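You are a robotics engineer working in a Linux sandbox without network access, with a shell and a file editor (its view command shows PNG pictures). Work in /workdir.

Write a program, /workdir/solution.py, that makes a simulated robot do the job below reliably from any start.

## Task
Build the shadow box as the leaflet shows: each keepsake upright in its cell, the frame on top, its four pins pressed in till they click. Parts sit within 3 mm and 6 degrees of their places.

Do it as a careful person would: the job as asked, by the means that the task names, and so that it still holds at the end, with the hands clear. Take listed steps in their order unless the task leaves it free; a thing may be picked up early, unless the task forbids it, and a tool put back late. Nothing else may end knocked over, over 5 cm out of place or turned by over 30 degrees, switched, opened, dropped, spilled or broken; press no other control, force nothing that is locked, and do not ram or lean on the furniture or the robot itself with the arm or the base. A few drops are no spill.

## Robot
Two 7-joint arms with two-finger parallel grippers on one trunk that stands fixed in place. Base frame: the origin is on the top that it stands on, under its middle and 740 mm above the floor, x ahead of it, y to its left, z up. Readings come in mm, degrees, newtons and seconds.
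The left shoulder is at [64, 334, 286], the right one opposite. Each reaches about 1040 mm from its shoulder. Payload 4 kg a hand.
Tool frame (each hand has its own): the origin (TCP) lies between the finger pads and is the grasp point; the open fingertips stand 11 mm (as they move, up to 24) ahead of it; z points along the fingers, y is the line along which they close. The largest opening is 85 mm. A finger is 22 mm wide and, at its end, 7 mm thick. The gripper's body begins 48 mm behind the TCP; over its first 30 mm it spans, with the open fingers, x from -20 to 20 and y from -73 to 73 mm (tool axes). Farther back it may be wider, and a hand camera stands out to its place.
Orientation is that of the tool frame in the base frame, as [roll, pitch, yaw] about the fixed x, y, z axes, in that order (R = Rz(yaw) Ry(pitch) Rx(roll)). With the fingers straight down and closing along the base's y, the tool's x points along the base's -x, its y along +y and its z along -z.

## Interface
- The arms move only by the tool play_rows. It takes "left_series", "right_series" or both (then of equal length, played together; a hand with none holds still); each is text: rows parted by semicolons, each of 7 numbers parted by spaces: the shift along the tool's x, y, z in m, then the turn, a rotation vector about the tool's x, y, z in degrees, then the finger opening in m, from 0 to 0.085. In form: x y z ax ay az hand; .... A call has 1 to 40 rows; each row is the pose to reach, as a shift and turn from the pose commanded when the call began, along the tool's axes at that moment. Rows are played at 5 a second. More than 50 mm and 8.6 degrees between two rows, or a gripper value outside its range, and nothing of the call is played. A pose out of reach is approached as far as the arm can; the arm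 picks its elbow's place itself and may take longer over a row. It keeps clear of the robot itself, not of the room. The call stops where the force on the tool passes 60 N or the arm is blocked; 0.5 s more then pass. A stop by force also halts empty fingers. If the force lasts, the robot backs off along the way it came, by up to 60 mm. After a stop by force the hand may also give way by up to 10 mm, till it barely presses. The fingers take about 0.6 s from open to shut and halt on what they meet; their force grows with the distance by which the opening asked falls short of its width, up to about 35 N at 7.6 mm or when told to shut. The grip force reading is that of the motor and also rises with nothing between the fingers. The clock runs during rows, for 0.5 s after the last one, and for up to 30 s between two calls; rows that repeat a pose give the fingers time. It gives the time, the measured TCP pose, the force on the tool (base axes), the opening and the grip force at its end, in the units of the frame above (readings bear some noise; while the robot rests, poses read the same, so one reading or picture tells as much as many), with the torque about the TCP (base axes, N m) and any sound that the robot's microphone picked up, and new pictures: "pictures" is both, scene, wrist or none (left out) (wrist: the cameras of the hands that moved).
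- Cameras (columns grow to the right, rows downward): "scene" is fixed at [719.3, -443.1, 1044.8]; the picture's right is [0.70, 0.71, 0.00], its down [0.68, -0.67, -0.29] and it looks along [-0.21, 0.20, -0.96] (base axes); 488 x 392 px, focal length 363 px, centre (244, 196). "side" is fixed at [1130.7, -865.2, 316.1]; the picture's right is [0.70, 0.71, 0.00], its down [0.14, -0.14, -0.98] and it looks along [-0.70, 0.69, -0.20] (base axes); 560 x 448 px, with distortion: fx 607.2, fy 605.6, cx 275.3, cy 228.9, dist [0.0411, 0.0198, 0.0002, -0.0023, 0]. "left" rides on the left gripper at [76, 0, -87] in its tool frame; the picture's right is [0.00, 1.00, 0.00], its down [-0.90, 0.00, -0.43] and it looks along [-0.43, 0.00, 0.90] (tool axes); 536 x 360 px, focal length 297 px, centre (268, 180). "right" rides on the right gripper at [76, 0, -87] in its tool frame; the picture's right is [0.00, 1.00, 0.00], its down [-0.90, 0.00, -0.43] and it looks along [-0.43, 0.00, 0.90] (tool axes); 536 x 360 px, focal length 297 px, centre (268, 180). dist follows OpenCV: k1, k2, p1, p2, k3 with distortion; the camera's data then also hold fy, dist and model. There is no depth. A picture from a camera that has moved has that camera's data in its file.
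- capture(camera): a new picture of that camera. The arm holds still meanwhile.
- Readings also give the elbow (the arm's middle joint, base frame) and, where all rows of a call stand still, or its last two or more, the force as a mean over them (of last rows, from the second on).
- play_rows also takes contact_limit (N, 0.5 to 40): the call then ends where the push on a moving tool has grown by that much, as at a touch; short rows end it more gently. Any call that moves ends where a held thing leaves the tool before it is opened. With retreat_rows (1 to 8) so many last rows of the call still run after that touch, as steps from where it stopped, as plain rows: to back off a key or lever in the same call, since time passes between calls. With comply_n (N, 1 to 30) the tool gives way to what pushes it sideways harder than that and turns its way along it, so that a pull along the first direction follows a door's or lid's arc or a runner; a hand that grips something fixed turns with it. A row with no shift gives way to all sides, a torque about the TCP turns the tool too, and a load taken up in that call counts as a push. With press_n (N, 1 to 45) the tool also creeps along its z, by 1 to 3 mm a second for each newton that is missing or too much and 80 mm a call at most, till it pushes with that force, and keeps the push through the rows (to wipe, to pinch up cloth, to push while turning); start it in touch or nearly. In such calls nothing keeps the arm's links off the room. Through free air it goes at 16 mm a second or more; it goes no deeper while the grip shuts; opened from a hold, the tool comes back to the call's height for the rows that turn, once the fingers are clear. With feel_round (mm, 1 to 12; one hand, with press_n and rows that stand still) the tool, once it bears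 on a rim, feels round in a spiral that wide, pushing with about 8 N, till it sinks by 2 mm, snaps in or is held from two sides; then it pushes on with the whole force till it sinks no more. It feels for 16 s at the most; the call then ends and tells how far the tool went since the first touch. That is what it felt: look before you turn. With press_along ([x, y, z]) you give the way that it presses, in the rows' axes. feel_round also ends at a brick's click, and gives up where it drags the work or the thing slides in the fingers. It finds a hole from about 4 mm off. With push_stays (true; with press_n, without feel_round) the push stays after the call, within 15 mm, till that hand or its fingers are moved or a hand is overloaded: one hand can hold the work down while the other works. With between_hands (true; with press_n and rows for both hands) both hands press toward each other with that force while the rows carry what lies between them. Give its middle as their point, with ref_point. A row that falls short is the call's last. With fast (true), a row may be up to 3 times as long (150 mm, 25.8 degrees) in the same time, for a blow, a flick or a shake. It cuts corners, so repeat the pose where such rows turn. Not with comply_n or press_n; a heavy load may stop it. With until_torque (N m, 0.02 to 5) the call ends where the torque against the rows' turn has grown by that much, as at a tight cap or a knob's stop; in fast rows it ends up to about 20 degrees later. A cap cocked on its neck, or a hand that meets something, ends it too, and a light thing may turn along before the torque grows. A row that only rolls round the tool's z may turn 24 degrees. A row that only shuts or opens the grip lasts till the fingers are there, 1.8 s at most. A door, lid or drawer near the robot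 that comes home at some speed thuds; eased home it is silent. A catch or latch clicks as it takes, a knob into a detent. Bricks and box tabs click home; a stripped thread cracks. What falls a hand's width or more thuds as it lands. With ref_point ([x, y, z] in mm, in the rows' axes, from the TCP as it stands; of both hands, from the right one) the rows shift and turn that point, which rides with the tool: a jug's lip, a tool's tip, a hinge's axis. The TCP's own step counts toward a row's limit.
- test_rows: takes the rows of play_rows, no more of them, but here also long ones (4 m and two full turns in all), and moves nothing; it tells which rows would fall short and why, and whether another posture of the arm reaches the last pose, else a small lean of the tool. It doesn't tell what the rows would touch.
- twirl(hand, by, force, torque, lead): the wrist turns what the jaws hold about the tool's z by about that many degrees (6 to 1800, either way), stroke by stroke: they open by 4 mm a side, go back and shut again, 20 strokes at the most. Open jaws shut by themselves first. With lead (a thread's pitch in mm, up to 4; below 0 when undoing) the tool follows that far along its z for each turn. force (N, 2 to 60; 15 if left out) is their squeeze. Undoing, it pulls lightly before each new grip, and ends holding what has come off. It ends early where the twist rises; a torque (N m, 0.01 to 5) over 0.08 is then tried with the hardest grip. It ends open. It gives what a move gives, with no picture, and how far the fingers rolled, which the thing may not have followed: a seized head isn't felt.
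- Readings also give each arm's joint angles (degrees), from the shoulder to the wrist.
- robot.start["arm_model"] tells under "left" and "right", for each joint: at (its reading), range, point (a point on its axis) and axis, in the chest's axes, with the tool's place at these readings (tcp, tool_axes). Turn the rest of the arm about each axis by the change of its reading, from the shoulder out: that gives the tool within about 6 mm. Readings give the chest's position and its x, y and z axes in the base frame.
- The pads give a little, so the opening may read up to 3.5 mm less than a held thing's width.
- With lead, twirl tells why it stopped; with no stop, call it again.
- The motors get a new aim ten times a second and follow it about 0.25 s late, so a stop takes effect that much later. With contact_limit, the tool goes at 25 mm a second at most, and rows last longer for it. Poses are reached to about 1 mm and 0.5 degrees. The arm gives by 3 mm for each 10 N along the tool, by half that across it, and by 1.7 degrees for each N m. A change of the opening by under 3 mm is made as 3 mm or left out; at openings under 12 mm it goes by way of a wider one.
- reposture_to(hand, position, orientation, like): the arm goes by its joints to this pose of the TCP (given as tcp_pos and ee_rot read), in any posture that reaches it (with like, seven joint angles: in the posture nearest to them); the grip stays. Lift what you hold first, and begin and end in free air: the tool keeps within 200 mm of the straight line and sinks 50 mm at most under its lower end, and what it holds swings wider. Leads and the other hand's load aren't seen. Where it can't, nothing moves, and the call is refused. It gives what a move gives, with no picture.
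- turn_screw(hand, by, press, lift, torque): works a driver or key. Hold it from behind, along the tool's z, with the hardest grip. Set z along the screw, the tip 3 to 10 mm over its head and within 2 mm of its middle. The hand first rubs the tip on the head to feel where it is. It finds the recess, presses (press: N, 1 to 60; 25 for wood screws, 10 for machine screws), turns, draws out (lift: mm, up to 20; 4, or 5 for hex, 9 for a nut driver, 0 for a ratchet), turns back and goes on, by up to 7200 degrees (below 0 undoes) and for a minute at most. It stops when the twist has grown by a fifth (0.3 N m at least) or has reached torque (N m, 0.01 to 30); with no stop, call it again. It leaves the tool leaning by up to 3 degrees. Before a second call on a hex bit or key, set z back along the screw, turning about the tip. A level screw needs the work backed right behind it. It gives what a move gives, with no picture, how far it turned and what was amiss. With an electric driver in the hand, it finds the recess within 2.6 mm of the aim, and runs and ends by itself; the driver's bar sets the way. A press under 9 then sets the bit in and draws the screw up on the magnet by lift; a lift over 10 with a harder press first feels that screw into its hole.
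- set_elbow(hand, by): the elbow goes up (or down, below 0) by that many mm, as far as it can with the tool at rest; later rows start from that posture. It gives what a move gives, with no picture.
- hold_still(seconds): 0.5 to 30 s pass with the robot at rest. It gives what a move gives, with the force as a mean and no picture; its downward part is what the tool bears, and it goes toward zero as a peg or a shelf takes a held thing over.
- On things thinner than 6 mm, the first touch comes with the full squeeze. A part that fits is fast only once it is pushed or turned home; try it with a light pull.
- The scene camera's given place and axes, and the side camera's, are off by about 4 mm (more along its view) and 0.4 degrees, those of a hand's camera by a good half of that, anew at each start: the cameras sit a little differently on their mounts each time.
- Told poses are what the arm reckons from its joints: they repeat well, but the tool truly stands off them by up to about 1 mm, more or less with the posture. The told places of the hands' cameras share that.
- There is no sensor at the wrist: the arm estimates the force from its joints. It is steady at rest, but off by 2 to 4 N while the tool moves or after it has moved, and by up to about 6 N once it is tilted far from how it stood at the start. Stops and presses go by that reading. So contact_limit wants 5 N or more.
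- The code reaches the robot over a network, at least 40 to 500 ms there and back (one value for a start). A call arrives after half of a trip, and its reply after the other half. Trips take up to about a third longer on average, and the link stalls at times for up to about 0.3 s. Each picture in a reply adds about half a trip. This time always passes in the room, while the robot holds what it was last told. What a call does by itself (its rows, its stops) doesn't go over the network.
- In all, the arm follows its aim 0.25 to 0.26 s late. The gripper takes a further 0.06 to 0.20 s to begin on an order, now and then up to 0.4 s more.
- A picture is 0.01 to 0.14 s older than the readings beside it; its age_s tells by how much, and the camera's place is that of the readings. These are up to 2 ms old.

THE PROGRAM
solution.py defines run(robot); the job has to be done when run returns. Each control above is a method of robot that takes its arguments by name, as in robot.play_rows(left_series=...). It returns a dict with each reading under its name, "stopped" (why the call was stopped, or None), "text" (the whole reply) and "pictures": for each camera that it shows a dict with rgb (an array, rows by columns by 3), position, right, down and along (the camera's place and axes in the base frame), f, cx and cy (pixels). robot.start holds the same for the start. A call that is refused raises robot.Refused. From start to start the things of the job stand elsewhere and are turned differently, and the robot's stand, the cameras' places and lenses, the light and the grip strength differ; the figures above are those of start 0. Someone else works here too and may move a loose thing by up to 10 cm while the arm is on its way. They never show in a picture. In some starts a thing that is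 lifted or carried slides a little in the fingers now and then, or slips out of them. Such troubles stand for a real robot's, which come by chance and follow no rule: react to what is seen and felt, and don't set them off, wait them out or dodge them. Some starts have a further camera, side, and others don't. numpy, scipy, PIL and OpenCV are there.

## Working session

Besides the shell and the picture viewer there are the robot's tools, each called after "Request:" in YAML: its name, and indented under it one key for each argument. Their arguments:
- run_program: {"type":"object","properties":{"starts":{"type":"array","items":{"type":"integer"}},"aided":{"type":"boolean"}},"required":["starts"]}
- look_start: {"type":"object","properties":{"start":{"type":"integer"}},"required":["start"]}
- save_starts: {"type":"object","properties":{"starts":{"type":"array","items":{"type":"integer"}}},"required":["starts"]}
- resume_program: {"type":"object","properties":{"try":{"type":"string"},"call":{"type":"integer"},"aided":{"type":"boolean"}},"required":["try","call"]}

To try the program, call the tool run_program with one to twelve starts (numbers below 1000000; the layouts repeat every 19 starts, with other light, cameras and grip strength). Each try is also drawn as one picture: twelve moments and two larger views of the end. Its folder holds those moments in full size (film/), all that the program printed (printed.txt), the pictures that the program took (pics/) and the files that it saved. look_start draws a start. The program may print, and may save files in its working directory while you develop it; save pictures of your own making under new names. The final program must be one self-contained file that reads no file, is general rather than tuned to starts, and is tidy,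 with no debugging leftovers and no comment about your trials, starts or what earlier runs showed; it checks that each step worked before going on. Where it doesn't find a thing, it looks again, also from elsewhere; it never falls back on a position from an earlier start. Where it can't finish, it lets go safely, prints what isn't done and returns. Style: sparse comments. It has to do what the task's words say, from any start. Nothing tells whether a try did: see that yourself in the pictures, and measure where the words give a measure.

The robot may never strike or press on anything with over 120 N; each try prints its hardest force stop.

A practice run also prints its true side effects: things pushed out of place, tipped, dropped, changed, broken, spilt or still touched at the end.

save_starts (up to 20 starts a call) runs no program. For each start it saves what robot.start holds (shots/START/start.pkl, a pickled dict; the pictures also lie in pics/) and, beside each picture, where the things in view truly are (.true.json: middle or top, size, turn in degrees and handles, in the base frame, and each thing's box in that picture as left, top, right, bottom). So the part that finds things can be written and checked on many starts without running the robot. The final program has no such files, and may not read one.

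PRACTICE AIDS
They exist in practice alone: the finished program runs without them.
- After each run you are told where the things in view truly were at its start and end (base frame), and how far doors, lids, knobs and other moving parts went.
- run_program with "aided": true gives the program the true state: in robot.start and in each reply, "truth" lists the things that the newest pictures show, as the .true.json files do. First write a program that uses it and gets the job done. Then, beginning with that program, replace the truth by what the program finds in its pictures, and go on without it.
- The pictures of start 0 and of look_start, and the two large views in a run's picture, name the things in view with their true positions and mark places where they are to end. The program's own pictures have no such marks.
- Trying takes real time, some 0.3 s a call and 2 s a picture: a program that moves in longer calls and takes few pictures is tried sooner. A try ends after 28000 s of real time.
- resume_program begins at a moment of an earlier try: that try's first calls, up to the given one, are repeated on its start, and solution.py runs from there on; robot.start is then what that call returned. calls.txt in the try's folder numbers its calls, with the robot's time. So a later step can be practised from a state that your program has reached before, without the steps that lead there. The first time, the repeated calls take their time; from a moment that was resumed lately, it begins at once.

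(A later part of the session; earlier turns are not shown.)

```bash
cd /workdir; cat src/b_arm.py; cat src/e_bench.py
```

```text
# ---------------------------------------------------------------- arms

WRIST = 309.5
HAND = np.array([[70, 0, -100, 34], [-30, 0, -100, 26], [0, 0, -80, 40], [0, 0, -140, 45], [0, 0, -220, 46], [0, 0, -WRIST, 56]])
GUARD = np.vstack([HAND, [[0, 30, -40, 45], [0, -30, -40, 45], [0, 0, -100, 55], [0, 0, -220, 55]]])
LUG = [(-54, y, -83) for y in (-24, -12, 0, 12, 24)]
PARKED = {"left": shift(330, 230, 380) @ pointing(180), "right": shift(230, -680, 350) @ pointing(110)}
READY = {"left": shift(330, -80, 330) @ pointing(120), "right": shift(330, -180, 330) @ pointing(180, 20)}
ALOFT = 190.


class Chain:
    """Kinematics of one arm, from the model that the robot gives at the start."""

    def __init__(self, start, side):
        model = start["arm_model"][side]
        chest = pose(start["chest position"], np.array(start["chest axes"]).T)
        self.zero = np.array(model["at"])
        self.low, self.high = np.array(model["range"]).T
        self.points = apply(chest, model["point"])
        self.axes = unit(np.array(model["axis"]) @ chest[:3, :3].T)
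        self.tool = chest @ pose(model["tcp"], np.array(model["tool_axes"]).T)

    def forward(self, q):
        turns = Rotation.from_rotvec(self.axes * np.radians(q - self.zero)[:, None]).as_matrix()
        T, points, axes = np.eye(4), [], []
        for point, axis, R in zip(self.points, self.axes, turns):
            points.append(apply(T, point))
            axes.append(T[:3, :3] @ axis)
            T = T @ pose(point - R @ point, R)
        return T @ self.tool, np.array(points), np.array(axes)

    def bearing(self, T):
        wrist = apply(T, (0, 0, -WRIST)) - self.points[0]
        return np.degrees(np.arctan2(wrist[1], wrist[0]))

    def inverse(self, T, swivel=0.):
        """Joint angles with the elbow up and the third joint at swivel, or None."""
        if not 240 < norm(apply(T, (0, 0, -WRIST)) - self.points[1]) < 734:
            return None
        q = np.array([self.bearing(T) * self.axes[0, 2], 30, swivel, 90, 0, 60, 0])
        q[6] = between(self.forward(q)[0], T)[5]
        free = [0, 1, 3, 4, 5, 6]
        for _ in range(40):
            here, points, axes = self.forward(q)
            error = np.r_[(T - here)[:3, 3] / 300, Rotation.from_matrix((T @ inv(here))[:3, :3]).as_rotvec()]
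            if np.abs(error).max() < 2e-3:
                return wrap(q)
            J = np.c_[np.cross(axes, here[:3, 3] - points) / 300, axes].T[:, free]
            d = np.linalg.solve(J.T @ J + 1e-4 * np.eye(6), J.T @ error)
            q[free] += np.degrees(d) * min(1, 0.5 / np.abs(d).max())
        return None

    def strain(self, T):
        """0 for an easy pose, more near a joint's end or a singular wrist, inf out of reach."""
        q = self.inverse(T)
        if q is None or not (14 < q[3] < 141 and 2 < q[5] < 112 and abs(q[4]) < 110 and abs(q[6]) < 168):
            return np.inf
        return (max(0, q[3] - 130) + max(0, 35 - q[3]) / 2 + max(0, 20 - q[5])
                + max(0, abs(q[6]) - 150) / 2 + max(0, abs(q[4]) - 45) / 5) / 10


class Arm:
    def __init__(self, robot, side):
        self.robot, self.side = robot, side
        self.chain = Chain(robot.start, side)
        self.read(robot.start)
        self.aim = self.at
        self.opening, self.bulky = min(85., self.width), False
        self.mount = inv(self.at) @ camera_pose(robot.start["pictures"][side])
        self.correction = np.eye(4)
        self.gain = np.ones(3, np.float32)

    def read(self, reply):
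        side = self.side
        self.reply = reply
        axes = Rotation.from_euler("xyz", reply[side + "_ee_rot"], degrees=True).as_matrix()
        self.at = pose(reply[side + "_tcp_pos"], axes)
        self.width = reply[side + "_grip_width"]
        self.force = np.array(reply[side + "_force"])
        self.moment = np.array(reply[side + "_moment"])
        self.q = np.array(reply[side + "_joint angles"])
        self.elbow = np.array(reply[side + "_elbow"])

    def rows(self, way):
        return {self.side + "_series": "; ".join(
            " ".join(f"{v:.6f}" for v in [*between(self.aim, T) / [1e3, 1e3, 1e3, 1, 1, 1], opening / 1e3])
            for T, opening in way)}

    def play(self, poses, opening=None, **options):
        """One row for each pose. True if the last one was reached."""
        self.opening = self.opening if opening is None else float(np.clip(opening, 0, 85))
        alarms = 0
        while poses:
            part, poses = poses[:40], poses[40:]
            self.read(self.robot.play_rows(**self.rows([(T, self.opening) for T in part]), **options))
            stopped = self.reply["stopped"] or ""
            row = int((re.findall(r"row (\d+)", stopped) or [len(part)])[0])
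            if "left the tool" in stopped:
                self.aim, alarms = self.at, alarms + 1
                if not self.holds() or alarms > 3:
                    raise Setback("it slipped out of the fingers")
                poses = self.line(part[row - 1]) + part[row:] + poses
            elif "on the row's line" in stopped:
                A, B = ([self.aim] + part)[row - 1:row + 1]
                way = between(A, B)
                self.aim = A @ step(way * (between(A, self.at)[:3] @ way[:3]) / max(way[:3] @ way[:3], 1e-3))
                return False
            elif stopped or "out of reach" in self.reply["text"]:
                self.aim = self.at
                return False
            else:
                self.aim = part[-1]
        return True

    def holds(self):
        return self.width > self.opening + 0.55

    def bumped(self):
        stopped = self.reply["stopped"]
        return bool(stopped) and "robot's body" not in stopped

    def line(self, goal, start=None, stride=30., swing=7.):
        start = self.aim if start is None else start
        d = between(start, goal)
        n = max(1, int(np.ceil(max(norm(d[:3]) / stride, norm(d[3:]) / swing))))
        return [start @ step(d * k / n) for k in range(1, n + 1)]

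    def move(self, goal, opening=None, stride=30., **options):
        return self.play(self.line(goal, stride=stride), opening, **options)

    def through(self, goals, stride, swing, **options):
        way = []
        for goal in goals:
            way += self.line(goal, way[-1] if way else None, stride, swing)
        return self.play(way, **options)

    def grip(self, opening):
        self.play([self.aim] * 3, opening)
        return self.width

    def route(self, goal, height, start=None, q=None):
        """Up, across and down, turning the way that keeps the last joint in its range.

        A bulky load is kept level; otherwise the wrist takes the shortest way.
        """
        start, q = (self.aim, self.q) if start is None else (start, q)
        A, B = (at_height(T, max(height, T[2, 3])) for T in (start, goal))
        target = self.chain.inverse(goal)
        yaws = [yaw_of(T @ DOWN) for T in (A, B)]
        leans = [between(pointing(yaw), T) if self.bulky else between(np.eye(4), T @ inv(pointing(yaw)))
                 for T, yaw in zip((A, B), yaws)]
        spin = wrap(yaws[1] - yaws[0])
        if target is not None and abs(target[6]) < 170:
            sense = self.chain.axes[0, 2]
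            expected = sense * (target[[0, 4, 6]].sum() - q[[0, 4, 6]].sum() + 0.7 * q[2])
            spin += 360 * round((expected - spin) / 360)
        n = int(np.ceil(max(1, norm((B - A)[:3, 3]) / 38, (abs(spin) + norm((leans[1] - leans[0])[3:])) / 8)))
        across = []
        for t in np.arange(1, n + 1) / n:
            lean, upright = turn(*(leans[0] * (1 - t) + leans[1] * t)[3:]), pointing(yaws[0] + spin * t)
            across.append(shift(*(A * (1 - t) + B * t)[:3, 3]) @ (upright @ lean if self.bulky else lean @ upright))
        up = self.line(A, start) if A[2, 3] > start[2, 3] + 1 else []
        return up + across + (self.line(goal, B) if B[2, 3] > goal[2, 3] + 1 else [])

    def rise(self, z, stride=30.):
        """Straight up or, where that is out of reach, slanting homeward."""
        if self.aim[2, 3] < z - 1 and not self.move(at_height(self.aim, z), stride=stride) and not self.bumped():
            home = (READY[self.side] - self.aim)[:3, 3]
            self.move(shift(*(home * (z - self.aim[2, 3]) / home[2])) @ self.aim, stride=stride)
        return self.aim[2, 3] > z - 3

    def lift_elbow(self):
        shoulder = self.chain.points[1]
        axis = unit(apply(self.at, (0, 0, -WRIST)) - shoulder)
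        out = self.elbow - shoulder - axis * (axis @ (self.elbow - shoulder))
        if norm(out) * norm(axis[:2]) - out[2] > 22:
            log('  elbow', self.side, self.q)
            self.read(self.robot.set_elbow(hand=self.side, by=300))

    def travel(self, goal, height=0., opening=None, exactly=True):
        """By rows where they get there, else by the joints, high over the bench.

        The rows go in stages, as the elbow sinks while the hand turns.
        """
        def arrives(way):
            for first in range(0, len(way), 12):
                stage = self.line(way[first], stride=40, swing=8.3) + way[first + 1:first + 12]
                reached = self.play(stage, opening)
                if self.bumped() or norm(between(self.aim, stage[-1])) > 20:
                    return False
                self.lift_elbow()
            return reached or not exactly or self.move(goal)

        there = arrives(self.route(goal, height))
        if not there and not self.bumped() and self.rise(ALOFT):
            log('  by the joints', self.side, self.q)
            high = at_height(goal, max(goal[2, 3], ALOFT))
            vias = (shift(*(t * (READY[self.side] - high)[:3, 3])) @ high for t in (0, 0.3, 0.6, 1))
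            self.reposture(next((T for T in vias if self.chain.strain(T) < np.inf), READY[self.side]))
            there = arrives(self.route(goal, max(height, goal[2, 3] + 20)))
        if not there:
            raise Setback(self.reply["stopped"] or f"the {self.side} hand did not get where it was sent")
        self.aim = self.aim @ step(0.25 * between(self.aim, self.at))

    def detour(self, goals, height, opening):
        """Asks the robot about the way to these poses: 0 if it is free, 2 if it takes another posture, else inf."""
        way, start, q = [], self.aim, self.q
        for goal in goals:
            way += self.route(goal, height, start, q)[-2::-4][::-1] + [goal]
            start, q = goal, self.chain.inverse(goal)
        text = self.robot.test_rows(**self.rows([(T, opening) for T in way[:40]]))["text"]
        log('  test_rows', text[:200]) if "every row is in reach" not in text else None
        if "every row is in reach" in text:
            return 0
        return 2 if "another posture" in text and "would meet" not in text else np.inf

    def reposture(self, goal):
        q = self.chain.inverse(goal)
        angles = Rotation.from_matrix(goal[:3, :3]).as_euler("xyz", degrees=True)
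        self.read(self.robot.reposture_to(hand=self.side, position=goal[:3, 3].tolist(),
                                          orientation=angles.tolist(), like=q.tolist()))
        self.aim = self.at if self.reply["stopped"] else goal

    def look(self):
        picture = self.robot.capture(camera=self.side)["pictures"][self.side]
        return View(picture, self)

    def camera_on(self, point, distance, axes, row=130):
        """Tool pose with these axes that shows the point in the given row of the picture."""
        seen = apply(self.mount, unit(np.array([0, (row - 180) / 297, 1])) * distance)
        return shift(*(np.asarray(point) - apply(axes, seen))) @ axes


# ---------------------------------------------------------------- the bench

STATIONS = [("right", READY["right"], 85), ("right", READY["right"], 0),
            ("right", shift(560, -180, 330) @ pointing(180, 20), 85),
            ("right", shift(750, -180, 330) @ pointing(180, 20), 85),
            ("left", shift(260, -60, 310) @ pointing(90, 20), 85),
            ("left", shift(260, 100, 330) @ pointing(90, 20), 85)]
Box = namedtuple("Box", "top x y")


def around(T, by):
    return T[0, 3] - by, T[0, 3] + by, T[1, 3] - by, T[1, 3] + by


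def covers(box, point):
    return (np.abs(apply(inv(box.top), point)[:2]) < (box.x, box.y)).all()


class Bench:
    """The two arms, what they have seen, and where the case stands."""

    def __init__(self, robot):
        self.robot = robot
        self.left, self.right = Arm(robot, "left"), Arm(robot, "right")
        self.working = self.right
        self.posts = np.array([self.left.chain.points[0, :2], self.right.chain.points[0, :2], (0, 0)])
        self.views = {}
        self.case = self.board = self.source = None
        self.top, self.height, self.carry = CASE, RIM, 92.
        self.pinned, self.loose = [], []
        self.planned, self.failed, self.false, self.lost = [], [], [], []

    def use(self, arm):
        """Only one arm is over the bench at a time, and it begins untwisted."""
        if arm is not self.working:
            self.rest()
            self.working.reposture(PARKED[self.working.side])
            self.working = arm
            arm.reposture(READY[arm.side])
        elif abs(arm.q[2]) > 60:
            log('  reposture', arm.side, arm.q)
            self.rest()
            arm.reposture(READY[arm.side])

    # ---- room to move

    def boxes(self):
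        """The board, its bar, the case and the frame's rails: the middle of the top, half length and half width."""
        rails = [Box(at_height(self.case, self.height) @ shift(x, y), width / 2, height / 2)
                 for x, y, width, height in (FRAME.rails if self.top is FRAME else ())]
        return [Box(self.board, 125, 142), Box(self.board @ shift(0, 122.5, BAR_TOP - BOARD_TOP), 100, 12),
                Box(self.case, 99, 87)] + rails

    def level(self, point):
        return max([0] + [box.top[2, 3] for box in self.boxes() if covers(box, point)])

    def clash(self, T, opening, others=()):
        """How deep the open fingers would reach into what stands about."""
        corners = apply(T, finger_corners(opening))
        depth = 0.
        for top, x, y in chain(self.boxes(), others):
            p = apply(inv(top), corners)
            depth = max(depth, np.min([x + 1 - np.abs(p[:, 0]), y + 1 - np.abs(p[:, 1]), -p[:, 2]], 0).max())
        return depth

    def effort(self, arm, T):
        """Strain, and nearness of the hand to the robot's posts, the bench, what borders it and the pins that are in."""
        guards = apply(T, GUARD[:, :3])
        gaps = norm(guards[:, None, :2] - self.posts, axis=2) - GUARD[:, 3:] - 52
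        gap = (gaps + np.maximum(guards[:, 2:] - 380, 0)).min()
        centres, radii = guards[:len(HAND)], HAND[:, 3]
        low = 50 - (centres[:, 2] - radii).min()
        back = (centres[:, 1] + radii - 0.5 * centres[:, 2])[centres[:, 0] + radii > 240].max(initial=0)
        beyond = (centres[:, 0] + radii - 850)[centres[:, 2] - radii < 220].max(initial=0)
        heads = min([30] + [(norm(centres - apply(self.case, (*HOLES[k], 20)), axis=1) - radii).min() for k in self.pinned])
        if gap < 0 or low > 25 or heads < 16:
            return np.inf
        return arm.chain.strain(T) + max(0, 20 - gap) / 6 + max(0, low) / 4 + back / 10 + beyond / 20 + (30 - heads) / 6

    def transfers(self, T, takes, ends, extra=lambda tool: 0):
        """Options for a thing at T: the cheapest takes (cost, arm, grasp), each with its cheapest ends (cost, pose)."""
        options, takes = [], sorted((take for take in takes if take[0] < np.inf), key=lambda take: take[0])
        for cost, arm, grasp in chain(*([take for take in takes if take[1] is arm][:8] for arm in (self.right, self.left))):
            tools = [P @ grasp.pose for _, P in ends]
            costs = [cost + end[0] + self.effort(arm, tool) + extra(tool) for end, tool in zip(ends, tools)]
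            options += [(costs[k], arm, grasp, [T @ grasp.pose, tools[k]]) for k in np.argsort(costs)[:4]]
        return options

    def choose(self, options):
        """Of options (cost, arm, grasp, goals), the cheapest that the robot can reach; what has failed costs more."""
        def price(option):
            return option[0] + 3 * sum(norm(between(T, goal)) < 14 for T, goal in product(self.failed, option[3]))

        options = sorted((option for option in options if option[0] < np.inf), key=price)
        self.planned = options[0][3][:1] if options else []
        for arm in dict.fromkeys(option[1] for option in options):
            self.use(arm)
            best, least = None, np.inf
            for option in [option for option in options if option[1] is arm][:40]:
                grasp, goals = option[2:]
                cost = price(option) + (arm.detour(goals, self.carry, grasp.width + 8) if price(option) < least else 0)
                if cost < least:
                    best, least = (grasp, goals), cost
            if best:
                log('  plan', arm.side, least, best[0].cost, best[0].width)
                self.planned = best[1][:2]
                return best
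        raise Setback("it is out of reach")

    # ---- looking

    def scan(self, order=range(len(STATIONS))):
        """Fresh views of the bench, from one place after another."""
        for k in order:
            side, station, opening = STATIONS[k]
            arm = getattr(self, side)
            self.use(arm)
            arm.travel(station, self.carry + 60, exactly=False)
            arm.grip(opening)
            self.views[k] = arm.look()
            if k == 0 and self.board is not None:
                self.find_board([self.views[k]])
            yield self.views[k]

    def hidden(self, point, eye):
        return any(self.level(p) > p[2] for p in point + np.arange(3, 45, 3)[:, None] * unit(eye - point))

    def vantage(self, arm, point, distance, yaws, lean, row):
        """A pose with a clear sight of the point, swung about it as far as the arm's reach asks."""
        x, y = unit(point[:2] - arm.chain.points[0, :2])
        best, least = None, np.inf
        for swing in (0, -8, 8, -16, 16, -24, 24, -32, 32):
            for yaw in yaws if abs(swing) / 10 < least else ():
                T = arm.camera_on(point, distance, turn(-y * swing, x * swing) @ pointing(yaw, lean), row)
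                cost = self.effort(arm, T) + abs(swing) / 10 + norm(between(arm.aim, T)[3:]) / 200
                cost += self.clash(raised(T, -14), 85) if T[2, 3] < 90 else 0
                if cost < least and cost + 2 * (hidden := self.hidden(point, apply(T, arm.mount[:3, 3]))) < least:
                    best, least = T, cost + 2 * hidden
        if best is None:
            raise Setback("its place cannot be looked at")
        return best

    def look_at(self, point, distance, yaws=range(0, 360, 30), lean=20, row=130, opening=85):
        arm = self.working
        arm.travel(self.vantage(arm, point, distance, yaws, lean, row), self.carry, opening, exactly=False)
        return arm.look()

    def mask(self, view, point, behind=True):
        """Hides the bar and the case in a view of a point beside them; if asked, also where they stand behind it."""
        for top, x, y in self.boxes()[1:3]:
            p, eye = apply(inv(top), [point, view.pose[:3, 3]])[:, :2]
            outside = np.abs(p) > (x, y)
            if outside.any() and (behind or not (outside & (eye * np.sign(p) > (x, y))).any()):
                view.hide(apply(top, prism(rectangle(2 * x, 2 * y), 10 - top[2, 3], 0)), margin=1)

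    def bare_spots(self, view, radius):
        """A few places on the board with so much bare wood round them, or as much as there is."""
        grid = area_grid((-125, 125, -142, 110), 2.)
        points = apply(self.board, lifted(grid.reshape(-1, 2), 0))
        colours, seen = view.colours(points)
        bare = (alike(colours, np.median(colours[seen], 0), 1.3) > 0.5) & seen
        room = 2 * distance_transform_edt(np.pad(bare.reshape(grid.shape[:2]), 1))[1:-1, 1:-1].ravel()
        spots = []
        for point in sorted(points[room >= min(radius, room.max() - 2)], key=lambda p: -p[0] - 0.3 * p[1]):
            if len(spots) < 4 and all(norm(point - spot) > 40 for spot in spots):
                spots.append(point)
        return spots

    def find_case(self):
        for _ in self.scan():
            if len(self.views) >= 4:
                views = list(self.views.values())
                fits = [Fit(CASE, views, guess, [9, 9, 1, .05, .05, 4])
                        for guess in search(CASE, views, BENCH, RIM, 3., range(-45, 135, 2), 5)]
                best = max(fits, key=lambda f: f.count)
                log('case', info(best.pose), best.share)
                if best.share > 0.4:
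                    self.case = levelled(best.pose, RIM)
                    return
        raise Setback("it is not to be seen")

    def find_board(self, views):
        guesses = search(BOARD, views, BENCH, BOARD_TOP, 3., range(-44, 45, 2))
        best = max((Fit(BOARD, views, guess, [9, 9, .1, .05, .05, 4]) for guess in guesses), key=lambda f: f.count)
        log('board', info(best.pose), best.share, best.count)
        if best.share > 0.5 or self.board is None:
            self.board = levelled(best.pose, BOARD_TOP)

    def calibrate(self, arm):
        self.use(arm)
        ahead = 180 + arm.chain.bearing(self.case @ DOWN)
        self.look_at_case(260, [ahead])
        views = [self.look_at(self.case[:3, 3], distance, [ahead + yaw], lean, 140)
                 for yaw, lean, distance in ((0, 10, 240), (80, 0, 220), (-80, 0, 220), (20, -15, 200))]
        case = levelled(calibrate(arm, CASE, views, levelled(self.case, RIM)), RIM)
        fits = [Fit(CASE, [view], case, [2, 2, 1, .05, .05, 1], (4, 2)) for view in views]
        log('calibrated', info(case), between(np.eye(4), arm.correction), [(round(float(f.share), 2), round(apart(f.pose, case), 2)) for f in fits])
        if any(fit.share < 0.6 or apart(fit.pose, case) > 1.5 for fit in fits):
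            arm.correction = np.eye(4)
            raise Setback("the views of the case do not agree")
        self.case, arm.gain = case, arm.gain * CASE.balance(views, case)

    def see_case(self, view, within=0):
        """Follows the case in this view, or searches for it within that many mm. False if too little of it shows."""
        for k in self.pinned:
            view.hide(apply(self.case, prism(disc(8, *HOLES[k]), 10, 36)))
        fit = Fit(self.top, [view], levelled(self.case, self.height), [3, 3, 0.7, .05, .05, 2])
        if within and fit.share < 0.8:
            yaws = yaw_of(self.case) + np.arange(-60, 61, 2)
            for guess in search(self.top, [view], around(self.case, within), self.height, 2., yaws, 3):
                other = Fit(self.top, [view], guess, [5, 5, 0.7, .05, .05, 3])
                fit = other if other.count > 1.15 * fit.count else fit
        log('  case moved', between(self.case, raised(fit.pose, RIM - self.height))[[0, 1, 2, 5]], fit.share, fit.count, fit.doubt[[0, 1, 5]])
        if fit.share < 0.7 or fit.count < (80 if within else 25) or fit.doubt[:2].max() > 0.5:
            return False
        self.case = raised(fit.pose, RIM - self.height)
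        return True

    def regain_case(self, view, hidden=lambda view: None):
        """Finds the case anew in wider views than this one."""
        for distance, swing in ((270, 0), (340, 0), (400, 0), (340, 50), (340, -50)):
            yaw = yaw_of(view.tool @ DOWN) + swing
            wide = self.look_at(self.case[:3, 3], distance, [yaw, yaw - 60, yaw + 60], 15, 110, None)
            hidden(wide)
            if self.see_case(wide, 240):
                return
        raise Setback("the case is not to be seen")

    def look_at_case(self, distance, yaws=range(0, 360, 30)):
        view = self.look_at(self.case[:3, 3], distance, yaws, 15, 140)
        if not self.see_case(view):
            self.regain_case(view)
            view = self.look_at(self.case[:3, 3], distance, yaws, 15, 140)
        return view

    # ---- handling

    def play_both(self, left, right):
        """Rows for both hands; the shorter list waits at its last pose. True if all were played."""
        ways, series = {self.left: left, self.right: right}, {}
        for arm, way in ways.items():
            series |= arm.rows([(T, arm.opening) for T in way + way[-1:] * (max(len(left), len(right)) - len(way))])
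        reply = self.robot.play_rows(**series)
        for arm, way in ways.items():
            arm.read(reply)
            arm.aim = arm.at if reply["stopped"] else way[-1]
        return not reply["stopped"]

    def take(self, goal, width, play, squeeze=9., bulky=False, least=None):
        """Down round a thing of this width, with so much play, and up with it. A brittle one is first squared by a light touch."""
        arm = self.working
        arm.move(raised(goal, 22), width + play, stride=6)
        if not arm.move(goal, stride=4, contact_limit=8):
            st(arm, 'in the way')
            if norm(between(arm.at, goal)) > 4:
                raise Setback("something is in the way of the fingers")
        for opening in (width + 2.2, width - 1, width + 2.2) if squeeze < 3 else ():
            arm.grip(opening)
        found = arm.grip(width - squeeze)
        st(arm, 'gripped')
        if not (arm.holds() and (least or max(width - 4.5, width / 2)) < found < width + 2):
            raise Setback("it was not gripped")
        self.source, gripped, arm.bulky = arm.aim, arm.at, bulky
        if not (arm.rise(arm.aim[2, 3] + 16, 4) and arm.holds()):
            raise Setback("it did not come up")
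        return gripped

    def hover(self, place, held=np.eye(4), part=None, check=None):
        """Brings a held part to a place in the case's axes, sees both at once, and tells its pose in the hand."""
        def hide_part(view):
            for body in part.bodies if part else ():
                view.hide(apply(view.tool @ held, body))

        arm, steady = self.working, False
        for _ in range(5):
            before, goal = self.case, self.case @ place @ inv(held)
            arm.travel(goal, self.carry if apart(goal, arm.aim) > 70 else 0)
            view = arm.look()
            if part:
                fit = part.in_hand(view, held)
                log('  in hand', between(view.tool @ held, fit.pose), fit.share, fit.count, arm.width)
                if fit.share < 0.4:
                    raise Setback("it does not sit in the fingers as it should")
                held = inv(view.tool) @ fit.pose
            hide_part(view)
            if not ((check and check(view)) or self.see_case(view) or steady):
                self.regain_case(view, hide_part)
                steady = norm(between(before, self.case)) < 2
            elif norm(between(before, self.case)) < 4:
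                return held
        raise Setback("the case does not stay in sight")

    def release(self, opening):
        arm = self.working
        arm.grip(opening)
        self.source, arm.bulky = None, False
        arm.rise(max(arm.aim[2, 3] + 25, 80), 6)

    def lay(self, goal):
        arm = self.working
        arm.travel(raised(goal, 14), self.carry)
        arm.move(goal, stride=2, contact_limit=6)
        st(arm, 'laid')
        self.release(arm.width + 8)

    def recover(self):
        """Puts back what is still held, clears the hand and forgets where the loose things were."""
        arm = self.working
        st(arm, 'recover')
        self.views, self.loose = {}, []
        self.failed, self.planned = self.failed + self.planned[:1 if self.source is None else 2], []
        if self.source is not None and arm.holds():
            if apart(arm.aim, self.source) > 5:
                arm.travel(raised(self.source, 16), self.carry)
            arm.move(self.source, stride=2, contact_limit=6)
        if self.source is not None:
            self.lost = [levelled(arm.at @ DOWN, 20)]
        self.release(max(arm.width + 5, arm.opening))

    def rest(self):
        self.working.travel(READY[self.working.side], self.carry + 60, exactly=False)
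```

```bash
cd /workdir; sed -n 1,300p src/d_parts.py
```

```text
# ---------------------------------------------------------------- the kit

RIM = 36.
FLOOR = 6.
HOLES = rectangle(186, 162)
GROOVE_X, GROOVE_Y = 29.5, 25.5
LONG, SHORT, RACK_TOP = 181, 157, 30.
SLOTS = [(LONG, shift(0, y)) for y in (GROOVE_Y, -GROOVE_Y)] + [(SHORT, shift(x) @ turn(z=90)) for x in (GROOVE_X, -GROOVE_X)]
PASSING = shift(540, -71, 229) @ turn(-38)
BENCH = (40, 960, -460, 160)
WALL = 32.
BOARD_TOP, BAR_TOP = 8., 31.
CELLS = [shift(x, y, FLOOR + 2.5 - RIM) for y in (51, 0, -51) for x in (-59, 0, 59)]
SHADE = np.float32([0.33, 0.31, 0.275])
Grasp = namedtuple("Grasp", "pose width cost")


class Part:
    """The tone falls across the outline, going outward; blocks hide what lies behind them.

    Between the fingers, the pose may be off by about give, or as far as one of the slides.
    """
    contrast, blocks, give, slides = 14., [], None, []

    def edge(self, deep, inner, outer):
        return self.tone(inner) - self.tone(outer)

    def in_hand(self, view, held):
        def centred(fit):
            return abs((inv(view.tool) @ fit.pose @ inv(held))[1, 3]) < 4

        fit = Fit(self, [view], view.tool @ held, self.give)
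        if not centred(fit):
            fit = Fit(self, [view], view.tool @ held, np.divide(self.give, 4), (3, 2, 2))
        for slide in self.slides if fit.share < 0.75 else ():
            other = Fit(self, [view], view.tool @ slide @ held, self.give)
            fit = other if other.count > 1.15 * fit.count and centred(other) else fit
        return fit


class Painted(Part):
    contrast, colour, probes, glare = 10., None, [], (0, 25, 55)

    def tone(self, rgb):
        return 60 * alike(rgb, self.colour, 1.3)

    def edge(self, deep, inner, outer):
        return norm(inner - outer, axis=-1) * np.minimum(1, 1.5 * alike(deep, self.colour, 1.5))

    def likeness(self, views, T):
        """How well the part's colours lie where this pose puts them, with or without glare on them."""
        scores = []
        for view, (paint, points) in product(views, self.probes):
            colours, seen = view.colours(apply(T, points))
            if seen.mean() > 0.3:
                scores.append(alike(colours[seen], np.minimum(np.add.outer(self.glare, [paint]), 255), 1.5).mean(1))
        return np.mean(scores, 0).max() if scores else 0.


class Case(Part):
    """Origin in the middle of the rim's top."""
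    rim = np.vstack([edges_of(rectangle(198, 174), 0, 4, 1, 3), edges_of(rectangle(174, 150), 0, 4, -1, 3)])
    holes = np.vstack([edges_of(disc(2.25, x, y, 12), 0, 9, -1) for x, y in HOLES])
    colour, floor = (198, 163, 110), (160, 133, 93)

    def outline(self, eye, reach):
        rim = self.rim[~facing(self.rim, eye) | (eye[2] > 1e3)]
        return np.vstack([rim, self.holes]) if reach < 4 else rim

    def tone(self, rgb):
        return rgb @ np.float32([1, 0, -0.35])

    def balance(self, views, T):
        """Factors on red, green and blue that give the rim its true colour."""
        points = apply(T, edges_of(rectangle(189, 165), 0, 4, 1, 12)[:, :3])
        colours = np.vstack([colours[seen] for colours, seen in (view.colours(points) for view in views)])
        return np.float32(self.colour / np.median(colours, 0))


class Divider(Part):
    """Origin in the middle of the top edge; shows is how much of its height can be seen."""

    def __init__(self, length, shows=26.):
        self.length = length
        self.bodies = [np.vstack([prism(rectangle(length, 3), -shows, -2.5), lifted(rectangle(length - 5, 3), 0)])]

    def outline(self, eye, reach):
        return silhouette(self.bodies[0], eye, 4)

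    def tone(self, rgb):
        return -np.minimum(rgb[..., 1], 120)

    def in_hand(self, view, held):
        """Its sides give the line that it lies in, the end of the dark run along that line its place."""
        slack, s = [.1, .7, .1, .1, .05, .4], np.arange(-30, 30, 0.25)
        line = Fit(self, [view], view.tool @ held, slack).pose
        green = sample(view.rgb[..., 1], view.project(apply(line, np.c_[s + self.length / 2, 0 * s, 0 * s - 2.5]))[None])[0]
        dark = np.median(green[:30])
        light = green[np.argmax(green > dark + 25):][:12].max()
        end = s[np.argmax(green > (dark + light) / 2)] if light > dark + 45 else 0
        return Fit(self, [view], line @ shift(end), slack, (2, 2))


class Stray(Part):
    """A divider outside its rack, on edge or on its side. Origin in the middle of the uppermost face."""
    contrast = 10.

    def __init__(self, length, on_edge):
        self.length, self.on_edge = length, on_edge
        self.body = Divider(length, 25.5).bodies[0] if on_edge else prism(rectangle(length - 0.8, 25.2), -2.5, 0)
        self.levels = (26, 37, 48, 60) if on_edge else (3, 9, 15, 23, 31, 39)
        face = lifted(area_grid((-70, 71, -8, 9), 4).reshape(-1, 2), 0)
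        self.face = apply(shift(z=-13) @ turn(90), face) if on_edge else face

    def tone(self, rgb):
        """Its wood is redder than the case's, in light and in shade."""
        return np.clip(400 * (rgb @ np.float32([1, -1.55, 0.55])) / (rgb[..., 0] + rgb[..., 1] + 10) - 12, 0, 40)

    def edge(self, deep, inner, outer):
        return norm(inner - outer, axis=-1) * np.clip((self.tone(deep) - self.tone(outer) / 2) / 12, 0, 1)

    def outline(self, eye, reach):
        edges = silhouette(self.body, eye, 1.5)
        ends = np.abs(edges[:, 3]) < 0.7
        return np.vstack([edges[ends], edges[~ends][::4]])

    def match(self, views, guess):
        """Level, unless a slope along its length suits the pictures clearly better."""
        level, sloped = (Fit(self, views, guess, [6, 6, z, .1, slope, 4], (6, 4, 3, 2, 2)) for z, slope in ((2, .1), (4, 2)))
        fit = sloped if sloped.count > 1.1 * level.count else level
        tones = np.concatenate([self.tone(colours[seen]) for colours, seen in (v.colours(apply(fit.pose, self.face)) for v in views)])
        fit.score = min(fit.share, fit.count / 80 / len(views)) * tones.sum() / 40 / max(len(tones), 30) * (tilt_of(fit.pose) < 35)
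        fit.part = self
        return fit

    def upright(self, views, T):
        """Its pose as a Divider. A long one has its notches in the top edge, a short one in the bottom edge."""
        def notched(T):
            x = GROOVE_X if self.length == LONG else GROOVE_Y
            marks = [(a * x + b, 0, -z) for a, b, z in product((1, -1), range(-4, 5), (2, 4, 6, 8))]
            return sum(view.colours(apply(T, marks))[0].std(0).sum() for view in views)

        ways = [T @ turn(z=a) @ shift(0, 13, -1.5) @ turn(-90) for a in (0, 180)]
        return T if self.on_edge else (max if self.length == LONG else min)(ways, key=notched)

    def pinches(self):
        """Grips by the edges, pressed a little onto what it lies on, that leave its middle free."""
        return [Grasp(turn(90) @ shift(x, -13, -3.8) @ pointing(yaw) @ shift(z=-fingertip(26)), 26, abs(x) / 20)
                for x, yaw in product((-55, 62, -self.length / 2 - 1, self.length / 2 + 1), (0, 180))]


def strays_in(views, box, length):
    """Fits of loose dividers at separate places, the best first."""
    fits = [part.match(views, T) for part in (Stray(length, True), Stray(length, False))
            for z in part.levels for T in search(part, views, box, z, 2., range(0, 180, 2), 4)]
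    fits.sort(key=lambda fit: -fit.score)
    return [fit for k, fit in enumerate(fits) if all(apart(fit.pose, other.pose) > 40 for other in fits[:k])]


class Rack(Part):
    """The four dividers as they come, side by side."""
    tone = Divider.tone

    def outline(self, eye, reach):
        return np.vstack([edges_of(rectangle(150, 7, 0, y), 0, 4) for y in (-49.5, -16.5, 16.5, 49.5)])


def standing_dividers(view, box):
    """Length and pose of each divider whose face shows in a slanted view."""
    strip, found, lines = Divider(140, 18), [], []
    for guess in search(strip, [view], box, RACK_TOP, 1.5, range(-90, 90, 2), 40):
        if any(abs(between(T, guess)[1]) < 7 and apart(T, guess) < 100 for T in lines):
            continue
        lines.append(guess)
        fit = max((Fit(strip, [view], guess @ shift(y=y), [1, 10, .1, .1, .1, 3]) for y in (-6, 0, 6)),
                  key=lambda f: f.count)
        s = np.arange(-160, 160, 0.5)
        green = sample(view.rgb[..., 1], view.project(apply(fit.pose, np.c_[s, 0 * s, 0 * s - 5]))[None])[0]
        dark = np.uint8(green < np.median(green[np.abs(s) < 60]) + 25)
        runs = label(cv2.morphologyEx(dark[None], cv2.MORPH_CLOSE, np.ones((1, 21)))[0])[0]
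        span = s[(runs == runs[len(s) // 2]) & (runs > 0)]
        for length in (LONG, SHORT):
            if fit.share > 0.6 and abs(len(span) / 2 - length) < 8:
                whole = Fit(Divider(length, 18), [view], fit.pose @ shift(span.mean()), [3, 2, .1, .1, .1, 1], (4, 2, 2))
                if whole.share > 0.7 and all(apart(whole.pose, T) > 10 for _, T in found):
                    found.append((length, whole.pose))
    return found


class Tile(Painted):
    """Origin in the middle of the plate's top, y toward the top of the keepsake.

    Each hold gives the way the jaws close (0 along x, 90 along y), the grip's middle in x and y,
    the keepsake's width there and the fingertips' height over the plate. The first is the firmest.
    Squeeze is how far under that width the jaws are sent; it is small for brittle keepsakes.
    """
    bodies = [prism(rectangle(54, 46), -2.5, 0)]
    give, heel = [2, 2, 1.5, 3, 3, 3], 0.
    slides = [shift(x, 0, 18 + z) @ turn(y=a) @ shift(z=-18) for x, z, a in product((0, -5, 5), (0, 5), (0, -12, 12))]

    def __init__(self, name, colour, height, holds, shape, faces, squeeze=9.):
        self.name, self.colour, self.squeeze = name, colour, squeeze
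        self.grasps = []
        for (rank, (way, x, y, width, tip)), flip, lean in product(enumerate(holds), (0, 180), range(-40, 41, 10)):
            over = max(tip, 1 + 8 * abs(np.sin(np.radians(lean))))
            G = (shift(x, y, over) @ pointing(90 + way + flip) @ shift(self.heel * np.sign(lean))
                 @ turn(y=lean) @ shift(z=-fingertip(width)))
            self.grasps.append(Grasp(G, width, rank + (lean / 20) ** 2))
        self.blocks = [prism(np.array(shape, float), 0, height)]
        self.probes = [(paint, lifted(inside(polygon), z)) for paint, z, polygon in faces]

    def outline(self, eye, reach):
        return silhouette(self.bodies[0], eye)

    def likest(self, views, poses):
        """The likeness and the pose that suits the keepsake's colours best, allowing for a small shift."""
        def likeness(T):
            return max(self.likeness(views, T @ shift(x, y)) for x, y in np.vstack([(0, 0), disc(1.7, sides=6)]))

        return max(((likeness(T), T) for T in poses), key=lambda way: way[0])

    def both_ways(self, T):
        return [T, T @ turn(z=180)]

    def nearest(self, T, other):
        """Of the poses that look the same as T, the one nearest to the other."""
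        return T

    def match(self, views, guess, slack):
        fit = Fit(self, views, guess, slack)
        fit.likeness, fit.pose = self.likest(views, self.both_ways(fit.pose))
        fit.score = fit.likeness * min(fit.share, fit.count / (30 * len(views)))
        return fit

    def spot(self, view, box, levels, size, slack):
        """Matches in the box, starting from level poses at the given heights."""
        guesses = [T for z in levels for T in search(self, [view], box, z, size, range(0, 180, 6), 2)]
        return [self.match([view], T @ turn(z=a), slack) for T in guesses for a in (0, 90)]

    def in_cell(self, view, cell):
        """Likeness and pose of the tile, flat on the cell's floor or leaning on one of its walls."""
        sides = [(turn(z=90 * k), 27 if k % 2 else 23) for k in range(4)]
        strips = [apply(cell @ R, [(x, y - half, 0) for x, y in product((-19, -16, -13, 13, 16, 19), (2.5, 3.5, 4.5))])
                  for R, half in sides]
        colours = np.array([np.median(view.colours(strip)[0], 0) for strip in strips]) / SHADE
        bare = alike(colours, CASE.floor) - alike(colours, self.colour)
        R, half = sides[bare.argmax()]
        poses = [cell @ R @ shift(0, half + 1.5, 2 * half * np.sin(np.radians(a)) - 2.5) @ turn(a) @ shift(0, -half, 2.5) @ inv(R)
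                 for a in (26, 34)] if bare.max() > 0.2 else [cell]
        likeness, T = self.likest([view], [way for T in poses for way in self.both_ways(T)])
        return likeness * (np.median(colours.sum(1)) < 2.2 * sum(self.colour)), T


class Compass(Tile):
    glare = (0, 25, 55, 100, 140)


class Spool(Tile):
    """It has no top, its wood looks much like the board, and the grip has to take in both of its thin flanges."""
    heel = 6.5

    def match(self, views, guess, slack):
        fit = super().match(views, guess, slack)
        fit.score **= 2
        return fit

    def nearest(self, T, other):
        return min(self.both_ways(T), key=lambda way: norm(between(other, way)[3:]))

    def in_cell(self, view, cell):
        """The bare floor passes for its wood, but not for its pale plate."""
        likeness, T = super().in_cell(view, cell)
        plate = view.colours(apply(T, edges_of(rectangle(42, 34), 0, 4)[:, :3]))[0]
        return likeness * (np.mean(plate[:, 2] > 0.57 * plate[:, 0]) > 0.3), T


def fouling(cell, tool, opening):
    """How far the tool, in the case's axes, must rise for its fingers to clear the walls round the cell."""
    corners = apply(tool, finger_corners(opening))
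    over_wall = corners[(np.abs(corners[:, :2] - cell[:2, 3]) > [27.2, 23.2]).any(1)]
    tops = np.where((np.abs(over_wall[:, :2]) > [86, 74]).any(1), 0, WALL - RIM)
    return max(0, (tops - over_wall[:, 2]).max() + 0.5)


def entry(cell, toward, height, tilt):
    """A tile with one corner dipped, shifted toward the cell's outer corner and so high over the dividers."""
    x, y = np.where(cell[:2, 3] < 0, -1, 1)
    corner = shift(27 * x, 23 * y, -2.5)
    return (at_height(cell, WALL - RIM + 2.5 + height) @ shift(x * toward, y * toward)
            @ corner @ turn(-y * tilt, x * tilt) @ inv(corner))


class Board(Part):
    """The board that the tiles come on, with the bar for the pins; origin in the middle of its top."""
    body = prism(rectangle(250, 284), -BOARD_TOP, 0)
    tone = Case.tone

    def outline(self, eye, reach):
```

```bash
cd /workdir; cat src/a_geometry.py; cat pl.sh; cat rs.py; cat t37.py; ls runs | tail -30
```

```text
"""Builds the shadow box: dividers, nine keepsake tiles, the glazed frame and its four pins.

Lengths are in mm, angles in degrees, poses are 4x4 matrices in the robot's base frame.
"""
import re
from collections import namedtuple
from functools import partial
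from itertools import chain, islice, product

import cv2
import numpy as np
from numpy.linalg import inv, norm
from scipy.ndimage import distance_transform_edt, label, maximum_position
from scipy.spatial.transform import Rotation


class Setback(Exception):
    """Something went wrong that another try may mend."""


# ---------------------------------------------------------------- geometry

def pose(position=(0, 0, 0), axes=np.eye(3)):
    T = np.eye(4)
    T[:3, :3], T[:3, 3] = axes, position
    return T


def shift(x=0., y=0., z=0.):
    return pose((x, y, z))


def turn(x=0., y=0., z=0.):
    return pose(axes=Rotation.from_rotvec([x, y, z], degrees=True).as_matrix())


def step(v):
    return shift(*v[:3]) @ turn(*v[3:6])


def between(A, B):
    """Shift and rotation vector that lead from pose A to pose B, in A's axes."""
    D = inv(A) @ B
    return np.r_[D[:3, 3], Rotation.from_matrix(D[:3, :3]).as_rotvec(degrees=True)]


def apply(T, points):
    return np.asarray(points, float) @ T[:3, :3].T + T[:3, 3]


def raised(T, by):
    return shift(z=by) @ T


def at_height(T, z):
    return raised(T, z - T[2, 3])


def flat(x, y, z, yaw):
    return shift(x, y, z) @ turn(z=yaw)


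def yaw_of(T):
    return np.degrees(np.arctan2(T[1, 0] - T[0, 1], T[0, 0] + T[1, 1]))


def tilt_of(T):
    return np.degrees(np.arccos(np.clip(T[2, 2], -1, 1)))


def levelled(T, z):
    return flat(T[0, 3], T[1, 3], z, yaw_of(T))


def apart(A, B):
    return norm(A[:2, 3] - B[:2, 3])


def wrap(angle, period=360.):
    return (angle + period / 2) % period - period / 2


def unit(v):
    return v / np.maximum(norm(v, axis=-1, keepdims=True), 1e-9)


def rectangle(width, height, x=0., y=0.):
    return np.array([[-1, -1], [1, -1], [1, 1], [-1, 1]]) * [width / 2, height / 2] + [x, y]


def disc(radius, x=0., y=0., sides=16):
    a = np.arange(sides) * 2 * np.pi / sides
    return np.c_[x + radius * np.cos(a), y + radius * np.sin(a)]


def lifted(polygon, z):
    return np.c_[polygon, np.full(len(polygon), z)]


def prism(polygon, low, high):
    return np.vstack([lifted(polygon, low), lifted(polygon, high)])


DOWN = np.diag([-1., 1., -1., 1.])


def pointing(yaw, lean=0.):
    """Fingers down, camera toward yaw + 180; a positive lean swings the fingers to the camera's side."""
    return turn(z=yaw) @ DOWN @ turn(y=lean)


def fingertip(opening):
    """How far the fingertips stand ahead of the TCP."""
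    return 24.3 - 57.15 * (1 - np.sqrt(1 - ((opening - 12) / 114.3) ** 2))


def finger_corners(opening):
    """Points up the corners of both fingers, in the tool frame."""
    profile = ([(8, 7.5, 0), (8, 0, 0), (11, 0, 3), (11, 0, 20)] + [(11, 7.5, up) for up in range(3, 38, 2)]
               + [(7, 13, up) for up in np.arange(6.5, 38, 2)] + [(15, 33, 42), (20, 33, 70)])
    return np.array([(a * x, b * (opening / 2 + y), fingertip(opening) - up)
                     for (x, y, up), a, b in product(profile, (1, -1), (1, -1))])
# pl.sh run from to : compact log
sed -n "$2,$3p" runs/$1/log.txt | grep -v "case moved\|^board\|test_rows\|recover at\|pins \[\]" | sed -E 's/ err \[[^]]*\]//; s/stopped in row.*/STOP/; s/ +/ /g; s/\/(look_at|hover|scan)//; s/ call / c/' | cut -c1-170 | awk '/^ #/{printf "%s",$0; next} {print}'
import sys,glob,re
for d in sorted(glob.glob('/workdir/runs/'+sys.argv[1]+'*')):
    L=open(d+'/log.txt').read().split('\n')
    cps=[l for l in L if l.startswith('    cp')]
    print('==',d.split('/')[-1],cps[-1].strip() if cps else '',[l for l in L if l.startswith('STEP')][-1].split()[-1])
    last=None;n=0
    for i,l in enumerate(L):
        if l.startswith('SETBACK'):
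            if l!=last: print('  ',i,l[8:130])
            last=l
from lib import *
import sys,time,re
ims=[]
for a in sys.argv[1:]:
    r,k0,ov,ks=a.split(':'); vs=load(r); k0=int(k0); n=SLOTS[k0][0]
    case=pickle.load(open(f'runs/{r}/cp_{4-k0}.pkl','rb'))[1]['case']
    frame=FRAME.spot(vs[int(ov)],BENCH,[27])
    rack=pickle.load(open(f'runs/{r}/cp_{4-k0}.pkl','rb'))[1]['rack']
    standing=[s for v in vs[int(ov)-4:int(ov)] for s in standing_dividers(v,around(shift(*rack),130)) if not covers(Box(case,99,87),s[1][:3,3])]
    known=[apply(frame.pose,b) for b in FRAME.bodies if frame.score>0.4]+[apply(T,Divider(m).bodies[0]) for m,T in standing+[(m,case@raised(S,WALL-RIM)) for m,S in SLOTS[:k0]]]
    for k in ks.split(','):
        v=[vs[int(i)] for i in k.split('+')]; t=time.time()
        for x,b in product(v,known): x.hide(b,margin=2)
        box=BENCH
        if len(v)>1:
            p=v[0].point_at(np.array([268,150]),20); box=around(shift(*p),150)
        out=strays_in(v,box,n)[:3]
        print(r[4:],k,[(info(f.pose).tolist(),'E' if f.part.on_edge else 'F',round(float(f.score),2)) for f in out],round(time.time()-t,1))
        ims+=[show(x,out[:1],1) for x in v]
mont(ims,'v/a.png',5)
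086_start90
086_start91
086_start92
086_start93
086_start94
086_start95
087_start84
087_start85
087_start86
087_start87
087_start88
087_start89
087_start90
087_start91
087_start92
087_start93
087_start94
087_start95
088_start100
088_start101
088_start102
088_start103
088_start104
088_start105
088_start106
088_start107
088_start96
088_start97
088_start98
088_start99
```

```bash
cd /workdir; grep -n "cp 16\|SETBACK\|stray" runs/088_start107/log.txt | head -30; sed -n '/cp 16/,+60p' runs/088_start107/log.txt | cut -c1-190
```

```text
74:    cp 16 call 106
81:SETBACK a short divider it slipped out of the fingers 
92:    #30 find_stray/scan r call 136
95:    #32 find_stray/look_at r call 140
96:    #33 find_stray/look_at r call 143
97:  stray [ 608.1 -191.    20.    98.     0. ] -> [ 621.2 -198.5   13.4   90.2    0.2] False 0.38
102:SETBACK a short divider something is in the way of the fingers 
113:    #38 find_stray/scan r call 168
116:    #40 find_stray/look_at r call 173
117:    #41 find_stray/look_at r call 176
118:  stray [ 634.2 -198.5   11.9  -90.    90. ] -> [ 620.7 -192.1   12.8   90.3    0. ] False 0.54
121:SETBACK a short divider something is in the way of the fingers 
132:    #46 find_stray/scan r call 197
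136:    #48 find_stray/look_at r call 203
137:    #49 find_stray/look_at r call 206
138:  stray [ 633.7 -192.    11.3  -89.7   90. ] -> [ 620.9 -191.5   13.3   90.4    0. ] False 0.53
142:SETBACK a short divider something is in the way of the fingers 
153:    #54 find_stray/scan r call 230
157:    #56 find_stray/look_at r call 236
158:    #57 find_stray/look_at r call 239
159:  stray [ 633.9 -191.4   11.8  -89.7   90. ] -> [ 620.9 -191.6   13.    90.3    0. ] False 0.55
162:SETBACK a short divider something is in the way of the fingers 
173:    #62 find_stray/scan r call 260
176:    #64 find_stray/look_at r call 265
177:    #65 find_stray/look_at r call 268
178:  stray [ 633.9 -191.6   11.5  -89.7   90. ] -> [ 620.9 -191.7   13.    90.3    0. ] False 0.53
182:SETBACK a short divider something is in the way of the fingers 
193:    #70 find_stray/scan r call 292
197:    #72 find_stray/look_at r call 298
198:    #73 find_stray/look_at r call 301
    cp 16 call 106
STEP a short divider 209.10
    #24 find_dividers/look_at r call 109
dividers [(157, array([ 746.2, -272.3,   30. ,    0.4,    0. ]))]
    #25 take_standing r call 112
  seen [-0.11 -0.22  0.   -0.    0.   -0.14] 0.80 60.70
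   gripped at [ 741.7 -272.5   41.4] err [ 0.2  0.   0.4 -0.4 -0.   0. ] F [-1.9 -1.9  2.5] w 2.80  
SETBACK a short divider it slipped out of the fingers 
   recover at [ 608.1 -191.    91.6] err [ 0.  0.  0. -0.  0. -0.] F [-0.3  0.7  0.5] w 0.00 stopped in row 12 (right hand): the held thing left the tool; the comm 
STEP a short divider 234.50
    #26 find_dividers/look_at r call 123
dividers [(157, array([ 745.9, -239.4,   30. ,    0.3,    0.1]))]
    #27 find_dividers/look_at r call 126
dividers [(157, array([ 745.9, -239.4,   30. ,    0.3,    0.1])), (157, array([ 746.4, -239.7,   30. ,    0.4,    0. ]))]
    #28 find_dividers/look_at r call 129
dividers [(157, array([ 745.9, -239.4,   30. ,    0.3,    0.1])), (157, array([ 746.4, -239.7,   30. ,    0.4,    0. ])), (157, array([ 746.3, -239.1,   30. ,    0.3,    0.1]))]
    #29 find_dividers/look_at r call 132
dividers [(157, array([ 745.9, -239.4,   30. ,    0.3,    0.1])), (157, array([ 746.4, -239.7,   30. ,    0.4,    0. ])), (157, array([ 746.3, -239.1,   30. ,    0.3,    0.1])), (157, array(
    #30 find_stray/scan r call 136
    #31 look_at_case/look_at r call 138
  case moved [ 0.11  1.8   0.24 -0.  ] 1.00 228.00 [0.06 0.05 0.03]
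    #32 find_stray/look_at r call 140
    #33 find_stray/look_at r call 143
  stray [ 608.1 -191.    20.    98.     0. ] -> [ 621.2 -198.5   13.4   90.2    0.2] False 0.38
  test_rows right hand would fall short: row 7, 8, 9, 10, 11, 12, 13, 14, 15 (row 7: joint 7 at its end (1 is at the shoulder); short by 4.0 mm and 95.0 degrees; another posture of the arm r
  test_rows right hand would fall short: row 9, 10, 11, 12, 13, 14 (row 9: joint 7 at its end (1 is at the shoulder); short by 7.0 mm and 107.0 degrees; another posture of the arm reaches th
  plan right 22.98 3.98 26
   in the way at [ 622.  -277.9   59.1] err [-0.  -0.5 -0.  -0.1 -0.2  0.1] F [-2.6 -2.   1. ] w 33.60 stopped in row 3 (right hand): the force on the tool changed by as muc 
SETBACK a short divider something is in the way of the fingers 
   recover at [ 622.  -277.9   59.1] err [-0.  -0.5 -0.  -0.1 -0.2  0.1] F [-2.6 -2.   1. ] w 33.60 stopped in row 3 (right hand): the force on the tool changed by as muc 
STEP a short divider 305.60
    #34 find_dividers/look_at r call 155
dividers [(157, array([ 746.3, -239.5,   30. ,    0.3,    0.2]))]
    #35 find_dividers/look_at r call 158
dividers [(157, array([ 746.3, -239.5,   30. ,    0.3,    0.2])), (157, array([ 746.2, -239.5,   30. ,    0.4,    0. ]))]
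    #36 find_dividers/look_at r call 161
dividers [(157, array([ 746.3, -239.5,   30. ,    0.3,    0.2])), (157, array([ 746.2, -239.5,   30. ,    0.4,    0. ])), (157, array([ 746.2, -239.2,   30. ,    0.3,    0. ]))]
    #37 find_dividers/look_at r call 164
dividers [(157, array([ 746.3, -239.5,   30. ,    0.3,    0.2])), (157, array([ 746.2, -239.5,   30. ,    0.4,    0. ])), (157, array([ 746.2, -239.2,   30. ,    0.3,    0. ])), (157, array(
    #38 find_stray/scan r call 168
    #39 look_at_case/look_at r call 170
  case moved [ 0.41 -0.02  0.13  0.02] 1.00 228.00 [0.06 0.05 0.03]
    #40 find_stray/look_at r call 173
    #41 find_stray/look_at r call 176
  stray [ 634.2 -198.5   11.9  -90.    90. ] -> [ 620.7 -192.1   12.8   90.3    0. ] False 0.54
  plan right 33.61 3.98 26
   in the way at [ 621.5 -271.2   59.2] err [0.4 0.4 0.  0.3 0.1 0.1] F [-3.3  0.3  2.8] w 33.60 stopped in row 3 (right hand): the force on the tool changed by as muc 
SETBACK a short divider something is in the way of the fingers 
   recover at [ 621.5 -271.2   59.2] err [0.4 0.4 0.  0.3 0.1 0.1] F [-3.3  0.3  2.8] w 33.60 stopped in row 3 (right hand): the force on the tool changed by as muc 
STEP a short divider 373.60
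    #42 find_dividers/look_at r call 184
dividers [(157, array([ 746. , -239.2,   30. ,    0.3,    0.2]))]
    #43 find_dividers/look_at r call 187
dividers [(157, array([ 746. , -239.2,   30. ,    0.3,    0.2])), (157, array([ 746.1, -239.3,   30. ,    0.4,    0.1]))]
    #44 find_dividers/look_at r call 190
dividers [(157, array([ 746. , -239.2,   30. ,    0.3,    0.2])), (157, array([ 746.1, -239.3,   30. ,    0.4,    0.1])), (157, array([ 746.3, -239.4,   30. ,    0.3,    0. ]))]
    #45 find_dividers/look_at r call 193
dividers [(157, array([ 746. , -239.2,   30. ,    0.3,    0.2])), (157, array([ 746.1, -239.3,   30. ,    0.4,    0.1])), (157, array([ 746.3, -239.4,   30. ,    0.3,    0. ])), (157, array(
    #46 find_stray/scan r call 197
    #47 look_at_case/look_at r call 199
  case moved [-0.24  0.09  0.11  0.  ] 1.00 228.00 [0.06 0.05 0.03]
```

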